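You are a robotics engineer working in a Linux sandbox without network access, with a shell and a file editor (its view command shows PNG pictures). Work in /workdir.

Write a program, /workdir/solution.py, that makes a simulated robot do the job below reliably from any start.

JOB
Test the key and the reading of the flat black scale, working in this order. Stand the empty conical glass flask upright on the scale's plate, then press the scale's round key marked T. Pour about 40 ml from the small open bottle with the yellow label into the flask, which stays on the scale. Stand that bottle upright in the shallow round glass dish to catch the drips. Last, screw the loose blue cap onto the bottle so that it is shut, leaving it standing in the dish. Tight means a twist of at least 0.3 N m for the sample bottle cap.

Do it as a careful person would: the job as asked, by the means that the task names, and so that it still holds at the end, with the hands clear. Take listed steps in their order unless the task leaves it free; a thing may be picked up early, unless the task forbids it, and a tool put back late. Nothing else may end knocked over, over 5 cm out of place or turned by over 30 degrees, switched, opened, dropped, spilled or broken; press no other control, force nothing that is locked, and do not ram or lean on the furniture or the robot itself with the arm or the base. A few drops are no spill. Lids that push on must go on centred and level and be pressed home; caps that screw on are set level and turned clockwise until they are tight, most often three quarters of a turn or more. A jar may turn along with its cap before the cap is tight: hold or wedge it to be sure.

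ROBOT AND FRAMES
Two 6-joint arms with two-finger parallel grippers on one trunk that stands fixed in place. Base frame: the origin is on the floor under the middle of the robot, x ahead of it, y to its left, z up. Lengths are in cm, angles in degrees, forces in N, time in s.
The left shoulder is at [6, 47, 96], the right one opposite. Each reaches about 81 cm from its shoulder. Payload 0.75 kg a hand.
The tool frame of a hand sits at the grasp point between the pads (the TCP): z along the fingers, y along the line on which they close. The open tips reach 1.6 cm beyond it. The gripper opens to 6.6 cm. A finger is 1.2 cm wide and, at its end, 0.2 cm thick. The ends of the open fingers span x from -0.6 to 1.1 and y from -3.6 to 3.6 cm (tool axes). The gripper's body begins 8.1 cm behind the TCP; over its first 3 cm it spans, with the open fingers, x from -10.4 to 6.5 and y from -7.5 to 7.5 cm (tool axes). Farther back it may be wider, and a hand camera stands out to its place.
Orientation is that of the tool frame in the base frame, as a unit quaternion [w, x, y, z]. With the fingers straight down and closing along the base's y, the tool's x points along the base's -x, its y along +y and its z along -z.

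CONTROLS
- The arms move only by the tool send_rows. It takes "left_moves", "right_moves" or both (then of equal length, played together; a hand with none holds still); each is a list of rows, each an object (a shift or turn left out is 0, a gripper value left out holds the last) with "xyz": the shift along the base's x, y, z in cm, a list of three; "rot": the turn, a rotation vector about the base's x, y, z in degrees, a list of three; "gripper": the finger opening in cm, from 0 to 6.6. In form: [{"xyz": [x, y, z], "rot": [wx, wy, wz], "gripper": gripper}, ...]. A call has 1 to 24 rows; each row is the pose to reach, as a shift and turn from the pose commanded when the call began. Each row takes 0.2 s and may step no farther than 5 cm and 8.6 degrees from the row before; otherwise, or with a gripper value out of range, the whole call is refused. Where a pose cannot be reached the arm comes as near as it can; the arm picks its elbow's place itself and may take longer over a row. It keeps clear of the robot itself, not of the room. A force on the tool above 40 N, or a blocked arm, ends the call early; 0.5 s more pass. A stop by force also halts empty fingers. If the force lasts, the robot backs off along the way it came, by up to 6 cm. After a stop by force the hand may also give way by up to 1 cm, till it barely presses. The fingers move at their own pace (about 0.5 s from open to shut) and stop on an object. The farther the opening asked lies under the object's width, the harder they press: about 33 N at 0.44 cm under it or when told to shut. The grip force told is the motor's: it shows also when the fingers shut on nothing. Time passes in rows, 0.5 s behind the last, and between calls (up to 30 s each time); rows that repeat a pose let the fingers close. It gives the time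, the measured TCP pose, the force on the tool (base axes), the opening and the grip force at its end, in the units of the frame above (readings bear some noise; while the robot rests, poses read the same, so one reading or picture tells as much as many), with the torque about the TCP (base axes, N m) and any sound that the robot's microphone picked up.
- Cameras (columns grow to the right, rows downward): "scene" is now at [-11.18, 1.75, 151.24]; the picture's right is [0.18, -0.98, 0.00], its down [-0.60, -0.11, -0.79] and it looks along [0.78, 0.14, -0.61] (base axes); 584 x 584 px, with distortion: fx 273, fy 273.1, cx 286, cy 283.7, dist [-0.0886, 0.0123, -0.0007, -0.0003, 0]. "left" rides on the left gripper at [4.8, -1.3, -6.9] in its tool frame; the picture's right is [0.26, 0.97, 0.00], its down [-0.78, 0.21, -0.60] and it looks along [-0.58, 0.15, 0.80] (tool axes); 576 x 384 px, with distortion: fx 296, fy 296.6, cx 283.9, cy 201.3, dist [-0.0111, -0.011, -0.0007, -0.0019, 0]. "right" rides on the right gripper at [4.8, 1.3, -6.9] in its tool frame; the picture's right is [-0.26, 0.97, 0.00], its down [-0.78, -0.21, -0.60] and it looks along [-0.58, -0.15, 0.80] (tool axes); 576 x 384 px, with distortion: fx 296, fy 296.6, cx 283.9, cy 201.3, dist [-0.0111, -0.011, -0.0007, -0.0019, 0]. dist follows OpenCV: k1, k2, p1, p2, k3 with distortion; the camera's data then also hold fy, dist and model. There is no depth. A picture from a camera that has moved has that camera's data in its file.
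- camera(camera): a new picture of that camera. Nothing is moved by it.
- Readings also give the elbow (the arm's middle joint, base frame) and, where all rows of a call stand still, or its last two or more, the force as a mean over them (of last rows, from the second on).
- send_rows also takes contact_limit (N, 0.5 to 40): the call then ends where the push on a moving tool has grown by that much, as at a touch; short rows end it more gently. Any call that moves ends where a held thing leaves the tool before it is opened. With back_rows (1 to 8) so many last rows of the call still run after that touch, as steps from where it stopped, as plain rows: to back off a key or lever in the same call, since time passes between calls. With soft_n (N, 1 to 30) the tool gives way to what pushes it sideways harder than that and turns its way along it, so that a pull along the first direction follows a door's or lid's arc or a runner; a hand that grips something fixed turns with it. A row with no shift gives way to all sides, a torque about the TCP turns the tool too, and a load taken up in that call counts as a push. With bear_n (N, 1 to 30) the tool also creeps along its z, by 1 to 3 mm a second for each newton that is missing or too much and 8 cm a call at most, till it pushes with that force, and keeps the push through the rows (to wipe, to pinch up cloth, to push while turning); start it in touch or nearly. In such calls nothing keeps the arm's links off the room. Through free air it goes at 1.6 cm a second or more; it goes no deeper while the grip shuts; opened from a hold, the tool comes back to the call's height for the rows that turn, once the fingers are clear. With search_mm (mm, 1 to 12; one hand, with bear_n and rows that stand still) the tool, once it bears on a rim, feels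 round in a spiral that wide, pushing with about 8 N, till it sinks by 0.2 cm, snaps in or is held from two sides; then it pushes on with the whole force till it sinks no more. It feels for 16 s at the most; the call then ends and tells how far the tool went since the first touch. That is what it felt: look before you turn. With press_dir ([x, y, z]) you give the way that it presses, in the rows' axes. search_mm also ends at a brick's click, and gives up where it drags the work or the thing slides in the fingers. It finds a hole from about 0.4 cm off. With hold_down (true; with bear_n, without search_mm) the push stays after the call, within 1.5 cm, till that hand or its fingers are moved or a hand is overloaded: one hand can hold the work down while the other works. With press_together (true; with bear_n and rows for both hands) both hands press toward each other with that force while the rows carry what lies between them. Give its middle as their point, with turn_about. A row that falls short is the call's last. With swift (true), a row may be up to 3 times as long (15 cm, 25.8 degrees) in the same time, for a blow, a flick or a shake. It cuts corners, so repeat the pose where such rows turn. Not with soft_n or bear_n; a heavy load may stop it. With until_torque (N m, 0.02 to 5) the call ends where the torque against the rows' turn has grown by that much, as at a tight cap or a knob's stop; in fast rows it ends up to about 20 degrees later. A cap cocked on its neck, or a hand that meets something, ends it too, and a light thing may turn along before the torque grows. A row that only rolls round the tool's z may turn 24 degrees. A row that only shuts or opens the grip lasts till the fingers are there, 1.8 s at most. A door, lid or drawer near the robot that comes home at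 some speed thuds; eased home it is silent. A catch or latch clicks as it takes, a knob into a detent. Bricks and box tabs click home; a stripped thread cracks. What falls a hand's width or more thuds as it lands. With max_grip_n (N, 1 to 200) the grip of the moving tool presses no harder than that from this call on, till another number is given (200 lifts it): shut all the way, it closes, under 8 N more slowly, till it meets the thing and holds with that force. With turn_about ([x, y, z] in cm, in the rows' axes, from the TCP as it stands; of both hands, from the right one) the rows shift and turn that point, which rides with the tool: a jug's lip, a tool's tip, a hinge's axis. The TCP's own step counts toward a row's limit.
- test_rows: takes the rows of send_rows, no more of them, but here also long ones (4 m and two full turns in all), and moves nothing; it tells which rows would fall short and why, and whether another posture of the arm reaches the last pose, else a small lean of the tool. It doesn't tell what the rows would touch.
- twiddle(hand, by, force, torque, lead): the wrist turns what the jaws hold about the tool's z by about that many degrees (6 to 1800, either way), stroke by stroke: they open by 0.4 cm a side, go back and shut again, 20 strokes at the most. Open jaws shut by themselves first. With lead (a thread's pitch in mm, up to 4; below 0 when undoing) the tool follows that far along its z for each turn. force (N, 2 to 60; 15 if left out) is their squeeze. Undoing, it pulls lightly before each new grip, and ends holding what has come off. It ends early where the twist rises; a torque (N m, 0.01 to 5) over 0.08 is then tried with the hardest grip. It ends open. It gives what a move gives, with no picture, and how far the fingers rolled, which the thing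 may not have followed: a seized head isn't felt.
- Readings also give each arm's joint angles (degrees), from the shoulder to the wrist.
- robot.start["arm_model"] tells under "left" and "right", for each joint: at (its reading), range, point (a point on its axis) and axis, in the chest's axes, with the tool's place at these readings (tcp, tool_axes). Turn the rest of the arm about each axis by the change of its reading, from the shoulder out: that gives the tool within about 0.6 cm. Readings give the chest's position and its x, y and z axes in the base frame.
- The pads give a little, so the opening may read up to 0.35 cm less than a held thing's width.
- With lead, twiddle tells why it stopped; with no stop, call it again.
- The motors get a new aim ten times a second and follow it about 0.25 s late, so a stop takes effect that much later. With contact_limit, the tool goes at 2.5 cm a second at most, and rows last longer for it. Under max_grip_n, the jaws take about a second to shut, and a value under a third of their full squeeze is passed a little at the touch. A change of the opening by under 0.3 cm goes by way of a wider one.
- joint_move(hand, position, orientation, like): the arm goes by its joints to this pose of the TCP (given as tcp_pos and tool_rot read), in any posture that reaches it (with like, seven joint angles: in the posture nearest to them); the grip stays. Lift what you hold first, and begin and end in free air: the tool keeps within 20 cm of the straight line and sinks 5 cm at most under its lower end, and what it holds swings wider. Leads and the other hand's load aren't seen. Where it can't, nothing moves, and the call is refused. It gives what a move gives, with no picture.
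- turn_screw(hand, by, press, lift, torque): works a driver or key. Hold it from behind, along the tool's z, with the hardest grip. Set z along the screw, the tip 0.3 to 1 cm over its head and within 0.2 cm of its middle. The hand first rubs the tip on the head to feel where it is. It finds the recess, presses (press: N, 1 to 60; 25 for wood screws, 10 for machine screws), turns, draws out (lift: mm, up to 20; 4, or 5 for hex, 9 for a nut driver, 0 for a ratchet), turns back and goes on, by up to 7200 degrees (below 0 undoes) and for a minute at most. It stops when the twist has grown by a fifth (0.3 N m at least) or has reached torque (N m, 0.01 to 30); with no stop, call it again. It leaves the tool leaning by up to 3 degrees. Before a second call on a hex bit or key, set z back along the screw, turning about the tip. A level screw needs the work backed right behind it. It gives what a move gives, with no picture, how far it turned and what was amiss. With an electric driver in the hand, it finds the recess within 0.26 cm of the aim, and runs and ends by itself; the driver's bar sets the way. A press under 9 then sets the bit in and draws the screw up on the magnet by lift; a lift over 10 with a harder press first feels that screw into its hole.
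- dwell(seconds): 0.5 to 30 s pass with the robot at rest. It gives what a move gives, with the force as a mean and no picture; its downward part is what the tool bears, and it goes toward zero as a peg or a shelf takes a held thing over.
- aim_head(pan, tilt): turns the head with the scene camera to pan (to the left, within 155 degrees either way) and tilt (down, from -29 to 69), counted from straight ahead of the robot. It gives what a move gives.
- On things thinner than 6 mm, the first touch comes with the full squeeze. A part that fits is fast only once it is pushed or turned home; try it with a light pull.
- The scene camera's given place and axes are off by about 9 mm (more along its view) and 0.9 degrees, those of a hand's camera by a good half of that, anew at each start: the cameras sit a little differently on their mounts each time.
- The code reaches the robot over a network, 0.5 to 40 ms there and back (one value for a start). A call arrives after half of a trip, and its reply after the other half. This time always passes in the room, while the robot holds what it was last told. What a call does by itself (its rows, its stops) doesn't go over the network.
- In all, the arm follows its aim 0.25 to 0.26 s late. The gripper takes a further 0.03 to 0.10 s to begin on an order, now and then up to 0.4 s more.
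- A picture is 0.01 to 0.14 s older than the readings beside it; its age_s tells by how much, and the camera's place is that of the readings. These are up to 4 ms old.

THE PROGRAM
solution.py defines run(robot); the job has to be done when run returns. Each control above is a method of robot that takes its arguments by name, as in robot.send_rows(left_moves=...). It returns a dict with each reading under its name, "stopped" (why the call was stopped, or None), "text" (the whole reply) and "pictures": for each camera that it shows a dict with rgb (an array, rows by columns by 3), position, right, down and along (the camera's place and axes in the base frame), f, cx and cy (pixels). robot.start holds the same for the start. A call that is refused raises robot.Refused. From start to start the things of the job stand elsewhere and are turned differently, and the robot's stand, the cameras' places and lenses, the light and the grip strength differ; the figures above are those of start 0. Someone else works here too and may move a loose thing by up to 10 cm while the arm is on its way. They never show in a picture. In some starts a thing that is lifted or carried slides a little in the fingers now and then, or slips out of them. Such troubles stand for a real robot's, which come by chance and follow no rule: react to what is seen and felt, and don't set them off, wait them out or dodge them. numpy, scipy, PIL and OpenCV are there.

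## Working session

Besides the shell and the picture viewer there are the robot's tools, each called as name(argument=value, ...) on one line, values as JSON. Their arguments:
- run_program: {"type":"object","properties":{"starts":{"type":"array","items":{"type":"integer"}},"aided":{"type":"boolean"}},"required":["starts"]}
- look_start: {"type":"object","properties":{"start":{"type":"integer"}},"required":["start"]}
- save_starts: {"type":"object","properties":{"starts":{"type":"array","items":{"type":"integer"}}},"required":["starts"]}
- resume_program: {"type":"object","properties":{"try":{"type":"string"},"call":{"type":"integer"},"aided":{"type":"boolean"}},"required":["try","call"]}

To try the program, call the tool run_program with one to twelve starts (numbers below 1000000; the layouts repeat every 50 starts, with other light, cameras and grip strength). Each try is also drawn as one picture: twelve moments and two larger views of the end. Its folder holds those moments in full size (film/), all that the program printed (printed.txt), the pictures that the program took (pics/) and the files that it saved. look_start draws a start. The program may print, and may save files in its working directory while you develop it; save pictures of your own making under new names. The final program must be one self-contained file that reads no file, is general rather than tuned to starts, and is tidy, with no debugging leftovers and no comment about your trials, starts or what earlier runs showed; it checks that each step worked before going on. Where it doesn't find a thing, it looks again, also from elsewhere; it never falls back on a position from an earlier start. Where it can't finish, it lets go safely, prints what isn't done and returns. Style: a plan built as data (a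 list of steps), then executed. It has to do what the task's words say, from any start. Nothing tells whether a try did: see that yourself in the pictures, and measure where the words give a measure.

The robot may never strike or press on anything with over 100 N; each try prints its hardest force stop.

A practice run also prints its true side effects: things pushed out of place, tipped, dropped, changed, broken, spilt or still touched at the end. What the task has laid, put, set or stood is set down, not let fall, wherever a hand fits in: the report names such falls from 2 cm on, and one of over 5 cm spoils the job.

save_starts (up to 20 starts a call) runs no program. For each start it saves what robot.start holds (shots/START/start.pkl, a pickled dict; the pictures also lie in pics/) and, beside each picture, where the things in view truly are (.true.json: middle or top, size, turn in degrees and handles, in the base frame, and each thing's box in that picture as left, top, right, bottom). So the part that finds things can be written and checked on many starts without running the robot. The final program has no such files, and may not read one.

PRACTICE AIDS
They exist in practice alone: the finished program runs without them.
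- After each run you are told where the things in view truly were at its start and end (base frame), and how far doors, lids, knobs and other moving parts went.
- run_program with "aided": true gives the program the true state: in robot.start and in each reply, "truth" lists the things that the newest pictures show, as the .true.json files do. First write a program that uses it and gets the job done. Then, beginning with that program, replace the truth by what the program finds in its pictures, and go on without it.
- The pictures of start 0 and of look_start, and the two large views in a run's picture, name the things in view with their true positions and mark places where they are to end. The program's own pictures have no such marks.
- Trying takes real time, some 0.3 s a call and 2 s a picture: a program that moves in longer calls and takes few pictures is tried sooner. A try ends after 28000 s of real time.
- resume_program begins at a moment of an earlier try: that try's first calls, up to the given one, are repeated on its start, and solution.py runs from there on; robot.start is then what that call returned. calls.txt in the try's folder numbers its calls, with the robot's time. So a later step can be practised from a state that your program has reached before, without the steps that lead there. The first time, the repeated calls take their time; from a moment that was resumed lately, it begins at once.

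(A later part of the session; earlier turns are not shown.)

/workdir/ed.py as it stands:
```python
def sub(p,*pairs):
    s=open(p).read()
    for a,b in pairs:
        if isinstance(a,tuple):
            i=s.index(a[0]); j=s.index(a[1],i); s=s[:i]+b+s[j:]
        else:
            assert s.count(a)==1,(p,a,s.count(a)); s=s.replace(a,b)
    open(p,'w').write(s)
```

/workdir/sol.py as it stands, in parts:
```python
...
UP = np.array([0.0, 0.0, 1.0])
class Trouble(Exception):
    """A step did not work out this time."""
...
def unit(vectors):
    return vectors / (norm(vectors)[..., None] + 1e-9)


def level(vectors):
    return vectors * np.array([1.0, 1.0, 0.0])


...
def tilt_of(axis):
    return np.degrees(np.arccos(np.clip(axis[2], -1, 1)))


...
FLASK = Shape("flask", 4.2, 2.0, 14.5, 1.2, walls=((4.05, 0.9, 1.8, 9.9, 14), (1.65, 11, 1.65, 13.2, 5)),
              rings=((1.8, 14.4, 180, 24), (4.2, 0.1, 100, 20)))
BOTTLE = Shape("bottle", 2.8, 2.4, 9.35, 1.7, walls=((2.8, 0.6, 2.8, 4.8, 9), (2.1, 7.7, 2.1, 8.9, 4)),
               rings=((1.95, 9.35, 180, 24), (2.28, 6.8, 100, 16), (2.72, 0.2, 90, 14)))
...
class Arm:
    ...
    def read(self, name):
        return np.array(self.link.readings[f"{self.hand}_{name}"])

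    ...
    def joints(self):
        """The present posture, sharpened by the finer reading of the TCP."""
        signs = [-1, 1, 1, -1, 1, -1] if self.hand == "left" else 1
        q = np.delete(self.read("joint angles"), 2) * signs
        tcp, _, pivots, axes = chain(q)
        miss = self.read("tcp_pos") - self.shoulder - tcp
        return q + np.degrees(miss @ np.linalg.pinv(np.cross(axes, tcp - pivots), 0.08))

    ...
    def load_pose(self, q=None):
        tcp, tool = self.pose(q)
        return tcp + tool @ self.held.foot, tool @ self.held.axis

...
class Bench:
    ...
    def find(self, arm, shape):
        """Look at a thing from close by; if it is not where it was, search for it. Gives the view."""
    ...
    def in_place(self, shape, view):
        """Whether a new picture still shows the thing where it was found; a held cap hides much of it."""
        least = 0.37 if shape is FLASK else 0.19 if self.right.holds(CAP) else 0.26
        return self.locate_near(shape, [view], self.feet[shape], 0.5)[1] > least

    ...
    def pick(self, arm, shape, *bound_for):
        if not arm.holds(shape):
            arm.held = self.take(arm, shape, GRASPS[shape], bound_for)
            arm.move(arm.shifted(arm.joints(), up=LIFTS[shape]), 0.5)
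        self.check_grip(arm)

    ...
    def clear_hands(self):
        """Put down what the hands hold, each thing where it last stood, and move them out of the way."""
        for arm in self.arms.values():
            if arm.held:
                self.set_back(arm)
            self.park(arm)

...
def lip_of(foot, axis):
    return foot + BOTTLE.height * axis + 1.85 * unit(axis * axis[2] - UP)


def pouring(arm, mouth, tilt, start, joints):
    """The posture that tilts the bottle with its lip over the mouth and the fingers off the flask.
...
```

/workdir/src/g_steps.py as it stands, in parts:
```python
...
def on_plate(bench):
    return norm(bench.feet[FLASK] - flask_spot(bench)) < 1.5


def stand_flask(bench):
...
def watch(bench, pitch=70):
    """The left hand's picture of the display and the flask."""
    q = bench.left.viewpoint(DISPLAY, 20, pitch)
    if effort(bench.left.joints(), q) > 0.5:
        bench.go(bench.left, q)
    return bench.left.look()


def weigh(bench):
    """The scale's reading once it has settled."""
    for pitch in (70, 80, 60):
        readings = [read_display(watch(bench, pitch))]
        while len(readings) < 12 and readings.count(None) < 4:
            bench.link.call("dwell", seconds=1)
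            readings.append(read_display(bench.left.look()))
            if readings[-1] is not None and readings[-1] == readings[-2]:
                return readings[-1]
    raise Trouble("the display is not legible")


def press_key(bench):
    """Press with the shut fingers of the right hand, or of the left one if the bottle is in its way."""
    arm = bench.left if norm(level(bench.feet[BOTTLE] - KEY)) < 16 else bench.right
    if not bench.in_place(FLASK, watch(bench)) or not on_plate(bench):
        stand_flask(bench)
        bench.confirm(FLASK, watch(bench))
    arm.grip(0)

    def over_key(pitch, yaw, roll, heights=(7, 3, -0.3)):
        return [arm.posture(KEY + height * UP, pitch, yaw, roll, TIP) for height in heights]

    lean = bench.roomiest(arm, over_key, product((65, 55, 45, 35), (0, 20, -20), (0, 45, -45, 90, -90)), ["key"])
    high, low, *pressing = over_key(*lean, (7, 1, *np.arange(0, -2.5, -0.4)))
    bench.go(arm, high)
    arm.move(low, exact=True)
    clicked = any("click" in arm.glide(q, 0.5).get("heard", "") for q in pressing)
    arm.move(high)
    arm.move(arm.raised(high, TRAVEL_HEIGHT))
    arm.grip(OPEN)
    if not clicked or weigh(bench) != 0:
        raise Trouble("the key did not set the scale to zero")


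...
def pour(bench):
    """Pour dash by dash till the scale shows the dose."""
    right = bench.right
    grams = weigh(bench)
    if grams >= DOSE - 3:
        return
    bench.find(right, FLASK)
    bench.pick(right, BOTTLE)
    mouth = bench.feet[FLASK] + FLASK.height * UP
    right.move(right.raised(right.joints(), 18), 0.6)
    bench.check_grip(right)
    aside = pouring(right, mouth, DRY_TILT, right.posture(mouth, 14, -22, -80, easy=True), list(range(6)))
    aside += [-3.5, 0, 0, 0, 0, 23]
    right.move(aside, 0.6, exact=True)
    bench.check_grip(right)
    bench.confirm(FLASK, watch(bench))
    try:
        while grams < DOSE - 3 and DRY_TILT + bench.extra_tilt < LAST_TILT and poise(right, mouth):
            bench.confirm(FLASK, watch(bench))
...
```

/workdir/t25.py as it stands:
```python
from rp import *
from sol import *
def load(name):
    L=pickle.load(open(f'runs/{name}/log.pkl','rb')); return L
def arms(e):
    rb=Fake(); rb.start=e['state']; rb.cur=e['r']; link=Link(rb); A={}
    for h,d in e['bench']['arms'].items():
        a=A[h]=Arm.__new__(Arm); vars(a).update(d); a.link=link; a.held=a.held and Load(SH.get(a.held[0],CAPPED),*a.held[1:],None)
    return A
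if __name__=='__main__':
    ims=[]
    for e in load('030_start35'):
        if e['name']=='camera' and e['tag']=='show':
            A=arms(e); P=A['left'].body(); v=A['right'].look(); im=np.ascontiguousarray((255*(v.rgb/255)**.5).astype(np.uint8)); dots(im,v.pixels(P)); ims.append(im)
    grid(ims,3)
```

View /workdir/runs/043_start185/film.png

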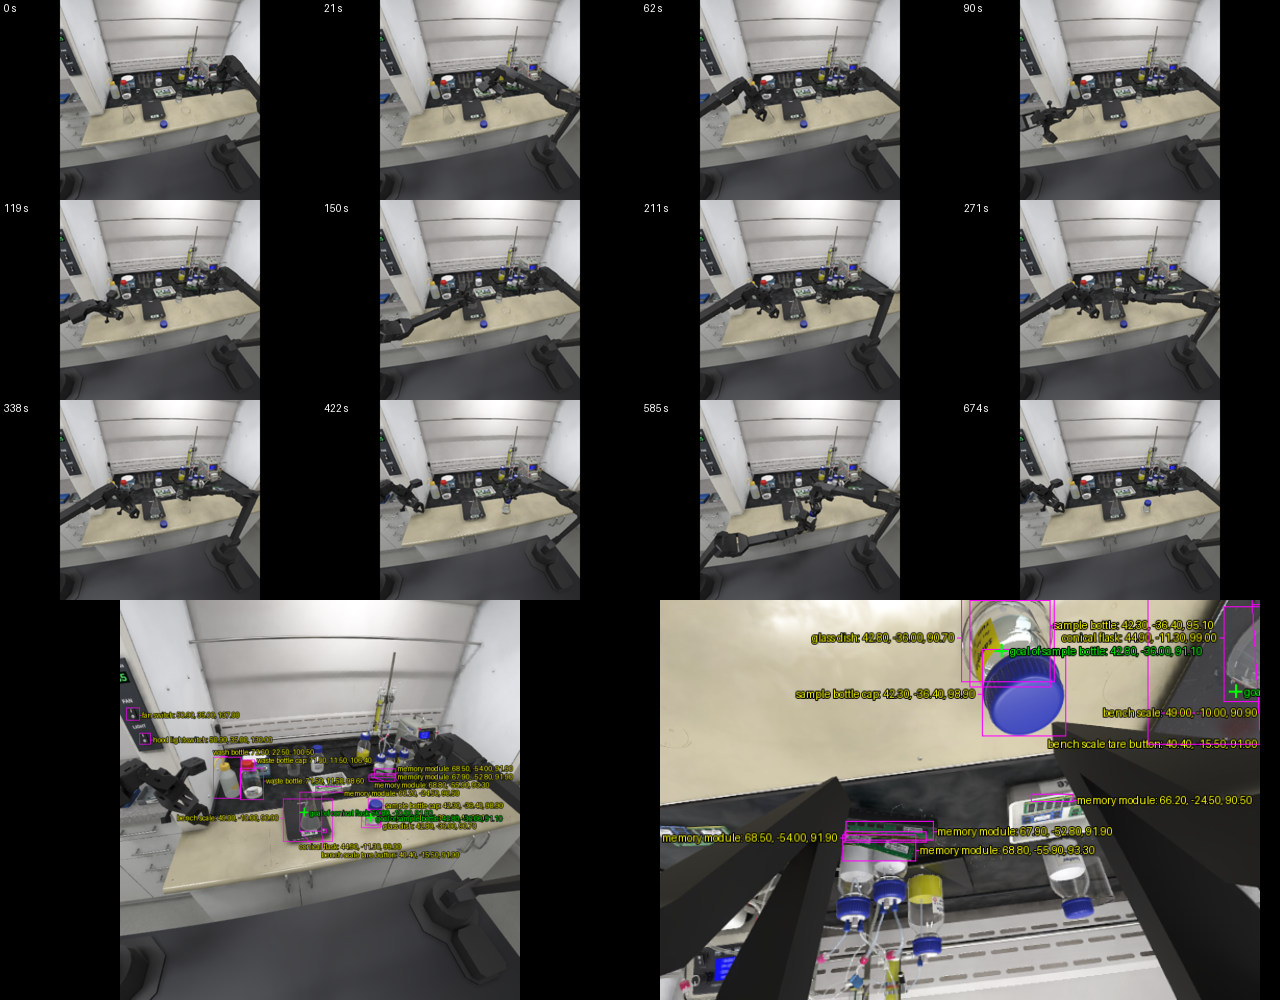

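```bash
cd /workdir && cat > t52.py <<'E'
from t25 import *
for d in sorted(glob.glob('runs/04[23]_start*')):
    L=load(d[5:]); N=open(d+'/notes.txt').read().split('\n')
    for l in N:
        if ' tip ' in l:
            i=int(l.split()[0]); e=L[i-1]; a=arms(e)['right']; t=float(l.split()[3]); m=e['bench']['feet']['flask']+14.5*UP
            r=a.joints(); p=pouring(a,m,t,r,[3,4,5]); o=[]
            for q in np.linspace(r,p,5):
                f,ax=a.load_pose(q); u=unit(level(ax)); dd=lip_of(f,ax)-m; o.append('%.0f:%.1f,%.1f,%.1f'%(tilt_of(ax),dd@u,np.cross(u,dd)[2],dd[2]))
            if '185' in d or t>84: print(d[5:],r.round(),*o)
E
python3 t52.py
```

```text
042_start150 [ 45.  32.  67. -60.  20.  -2.] 64:-0.2,0.0,2.1 70:-0.1,0.0,1.9 75:-0.1,0.0,1.6 81:-0.1,0.1,1.4 86:-0.2,0.1,1.2
042_start152 [ 44.  32.  67. -57.  17.  -8.] 64:-0.2,-0.7,1.7 70:-0.2,-0.7,1.6 76:-0.3,-0.6,1.4 81:-0.3,-0.6,1.2 87:-0.4,-0.6,1.1
042_start155 [ 53.  35.  64. -69.  25.   6.] 64:-0.2,-0.0,1.7 69:-0.2,-0.0,1.6 75:-0.1,-0.0,1.5 81:-0.2,-0.0,1.3 86:-0.2,-0.0,1.2
042_start157 [ 51.  32.  68. -74.  27.  10.] 64:-0.5,0.0,1.7 70:-0.4,0.0,1.6 75:-0.3,-0.0,1.5 81:-0.2,-0.0,1.3 86:-0.2,-0.0,1.2
042_start160 [ 52.  26.  79. -85.  18.  20.] 64:-0.4,0.1,1.9 70:-0.3,0.0,1.8 75:-0.2,0.0,1.6 81:-0.2,0.0,1.4 87:-0.2,0.0,1.2
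042_start161 [ 51.  32.  68. -76.  27.  12.] 65:-0.4,-0.0,1.7 70:-0.3,-0.0,1.6 76:-0.2,-0.0,1.5 81:-0.2,-0.0,1.3 86:-0.2,-0.0,1.2
042_start164 [ 45.  26.  78. -80.  17.  20.] 64:-0.3,0.0,1.8 70:-0.3,-0.0,1.7 76:-0.2,-0.0,1.5 81:-0.2,-0.0,1.4 87:-0.2,-0.0,1.2
042_start166 [ 44.  26.  78. -81.  35.  21.] 64:-0.2,-0.0,1.8 69:-0.1,-0.0,1.6 75:-0.1,-0.0,1.5 81:-0.1,-0.0,1.3 87:-0.2,-0.0,1.2
042_start167 [ 53.  32.  70. -76.  18.  13.] 64:-0.3,-0.0,1.7 70:-0.3,-0.0,1.6 75:-0.3,-0.0,1.5 81:-0.2,-0.1,1.3 86:-0.2,-0.1,1.2
042_start170 [ 49.  34.  66. -77.  28.  12.] 64:-0.3,-0.0,1.9 70:-0.2,-0.1,1.7 76:-0.2,-0.1,1.5 81:-0.2,-0.1,1.4 87:-0.2,-0.1,1.2
042_start172 [ 48.  32.  67. -71.  23.   9.] 64:-0.3,-0.0,1.8 70:-0.2,-0.1,1.7 76:-0.2,-0.1,1.5 81:-0.2,-0.1,1.3 87:-0.2,-0.1,1.2
042_start83 [ 56.  33.  65. -59.  24.  -2.] 64:-0.1,-0.1,1.8 70:-0.1,-0.1,1.7 75:-0.1,-0.1,1.5 81:-0.1,-0.0,1.4 87:-0.2,-0.0,1.2
043_start155 [ 51.  35.  64. -65.  18.   1.] 64:-0.2,-0.1,1.8 70:-0.2,-0.1,1.6 76:-0.2,-0.1,1.5 81:-0.2,-0.1,1.3 87:-0.2,-0.1,1.2
043_start172 [ 49.  32.  67. -69.  27.   8.] 64:-0.3,-0.1,1.8 70:-0.2,-0.1,1.6 75:-0.2,-0.1,1.5 81:-0.2,-0.1,1.3 87:-0.2,-0.1,1.2
043_start173 [ 54.  28.  75. -82.  28.  18.] 64:-0.5,0.0,1.9 69:-0.3,0.0,1.7 75:-0.2,-0.0,1.6 81:-0.2,-0.0,1.4 87:-0.2,-0.0,1.2
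043_start175 [  47.   13.  101. -126.   15.   61.] 64:-0.4,-0.0,1.9 70:-0.3,-0.1,1.7 76:-0.3,-0.1,1.5 81:-0.2,-0.1,1.3 87:-0.2,-0.1,1.2
043_start176 [ 56.  32.  67. -66.  28.   8.] 64:-0.3,-0.0,1.8 70:-0.2,-0.0,1.7 76:-0.2,-0.1,1.5 81:-0.2,-0.0,1.4 87:-0.2,-0.0,1.2
043_start178 [ 51.  27.  76. -73.  18.  11.] 64:-0.3,-0.0,1.6 69:-0.3,-0.0,1.5 75:-0.3,-0.0,1.4 80:-0.2,-0.0,1.3 86:-0.2,-0.0,1.2
043_start180 [  46.   14.   98. -111.   17.   46.] 64:-0.5,0.0,1.7 70:-0.4,-0.0,1.6 75:-0.3,-0.0,1.4 81:-0.3,-0.1,1.3 86:-0.2,-0.1,1.2
043_start182 [ 45.  34.  65. -64.  18.  -3.] 64:-0.5,0.0,1.7 70:-0.4,0.0,1.6 76:-0.3,0.0,1.5 81:-0.3,0.0,1.4 87:-0.3,0.0,1.2
043_start184 [ 45.  25.  79. -76.  17.  16.] 64:-0.4,-0.1,2.0 70:-0.3,-0.1,1.8 76:-0.3,-0.0,1.6 81:-0.2,-0.0,1.4 87:-0.2,-0.0,1.2
043_start185 [  39.    5.  110. -122.   17.   61.] 64:-0.9,0.2,1.8 68:-0.7,0.2,1.6 72:-0.5,0.1,1.5 76:-0.3,0.1,1.4 80:-0.2,0.0,1.2
043_start185 [  41.    5.  110. -111.   20.   51.] 64:-0.7,0.1,1.6 70:-0.6,0.1,1.5 75:-0.4,0.0,1.4 81:-0.3,-0.0,1.3 87:-0.2,-0.1,1.2
043_start187 [ 40.  53.  33. -56.  24.  -7.] 64:-0.6,0.3,1.7 70:-0.4,0.3,1.6 76:-0.3,0.2,1.5 81:-0.2,0.2,1.4 87:-0.2,0.1,1.2
043_start189 [ 48.  32.  67. -60.  18.  -3.] 64:-0.2,-0.1,1.9 70:-0.1,-0.1,1.8 76:-0.1,-0.1,1.6 81:-0.2,-0.0,1.4 87:-0.2,-0.0,1.2
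```

```bash
cd /workdir && python3 - <<'E'
from ed import sub
sub('src/g_steps.py',
('''    if not bench.in_place(FLASK, watch(bench)) or not on_plate(bench):
        stand_flask(bench)
''','''    if flask_shifted(bench):
        stand_flask(bench)
'''),
('''def weigh(bench):''','''def flask_shifted(bench):
    return not (on_plate(bench) and bench.in_place(FLASK, watch(bench)))


def weigh(bench):'''),
('''    """Pour dash by dash till the scale shows the dose."""
    right = bench.right
''','''    """Pour dash by dash till the scale shows the dose. An empty flask that is out of place is set up anew."""
    right, empty = bench.right, not bench.extra_tilt
    if empty and flask_shifted(bench):
        bench.clear_hands()
        press_key(bench)
'''),
('''    bench.find(right, FLASK)
    bench.pick(right, BOTTLE)
''','''    bench.find(right, FLASK)
    if empty and not on_plate(bench):
        raise Trouble("the flask is out of place")
    bench.pick(right, BOTTLE)
'''))
E
./build.sh devtail.py && N=TROUBLE python3 dry.py 0:8 1 2>&1 | tail -5
```

```text
(no output)
```

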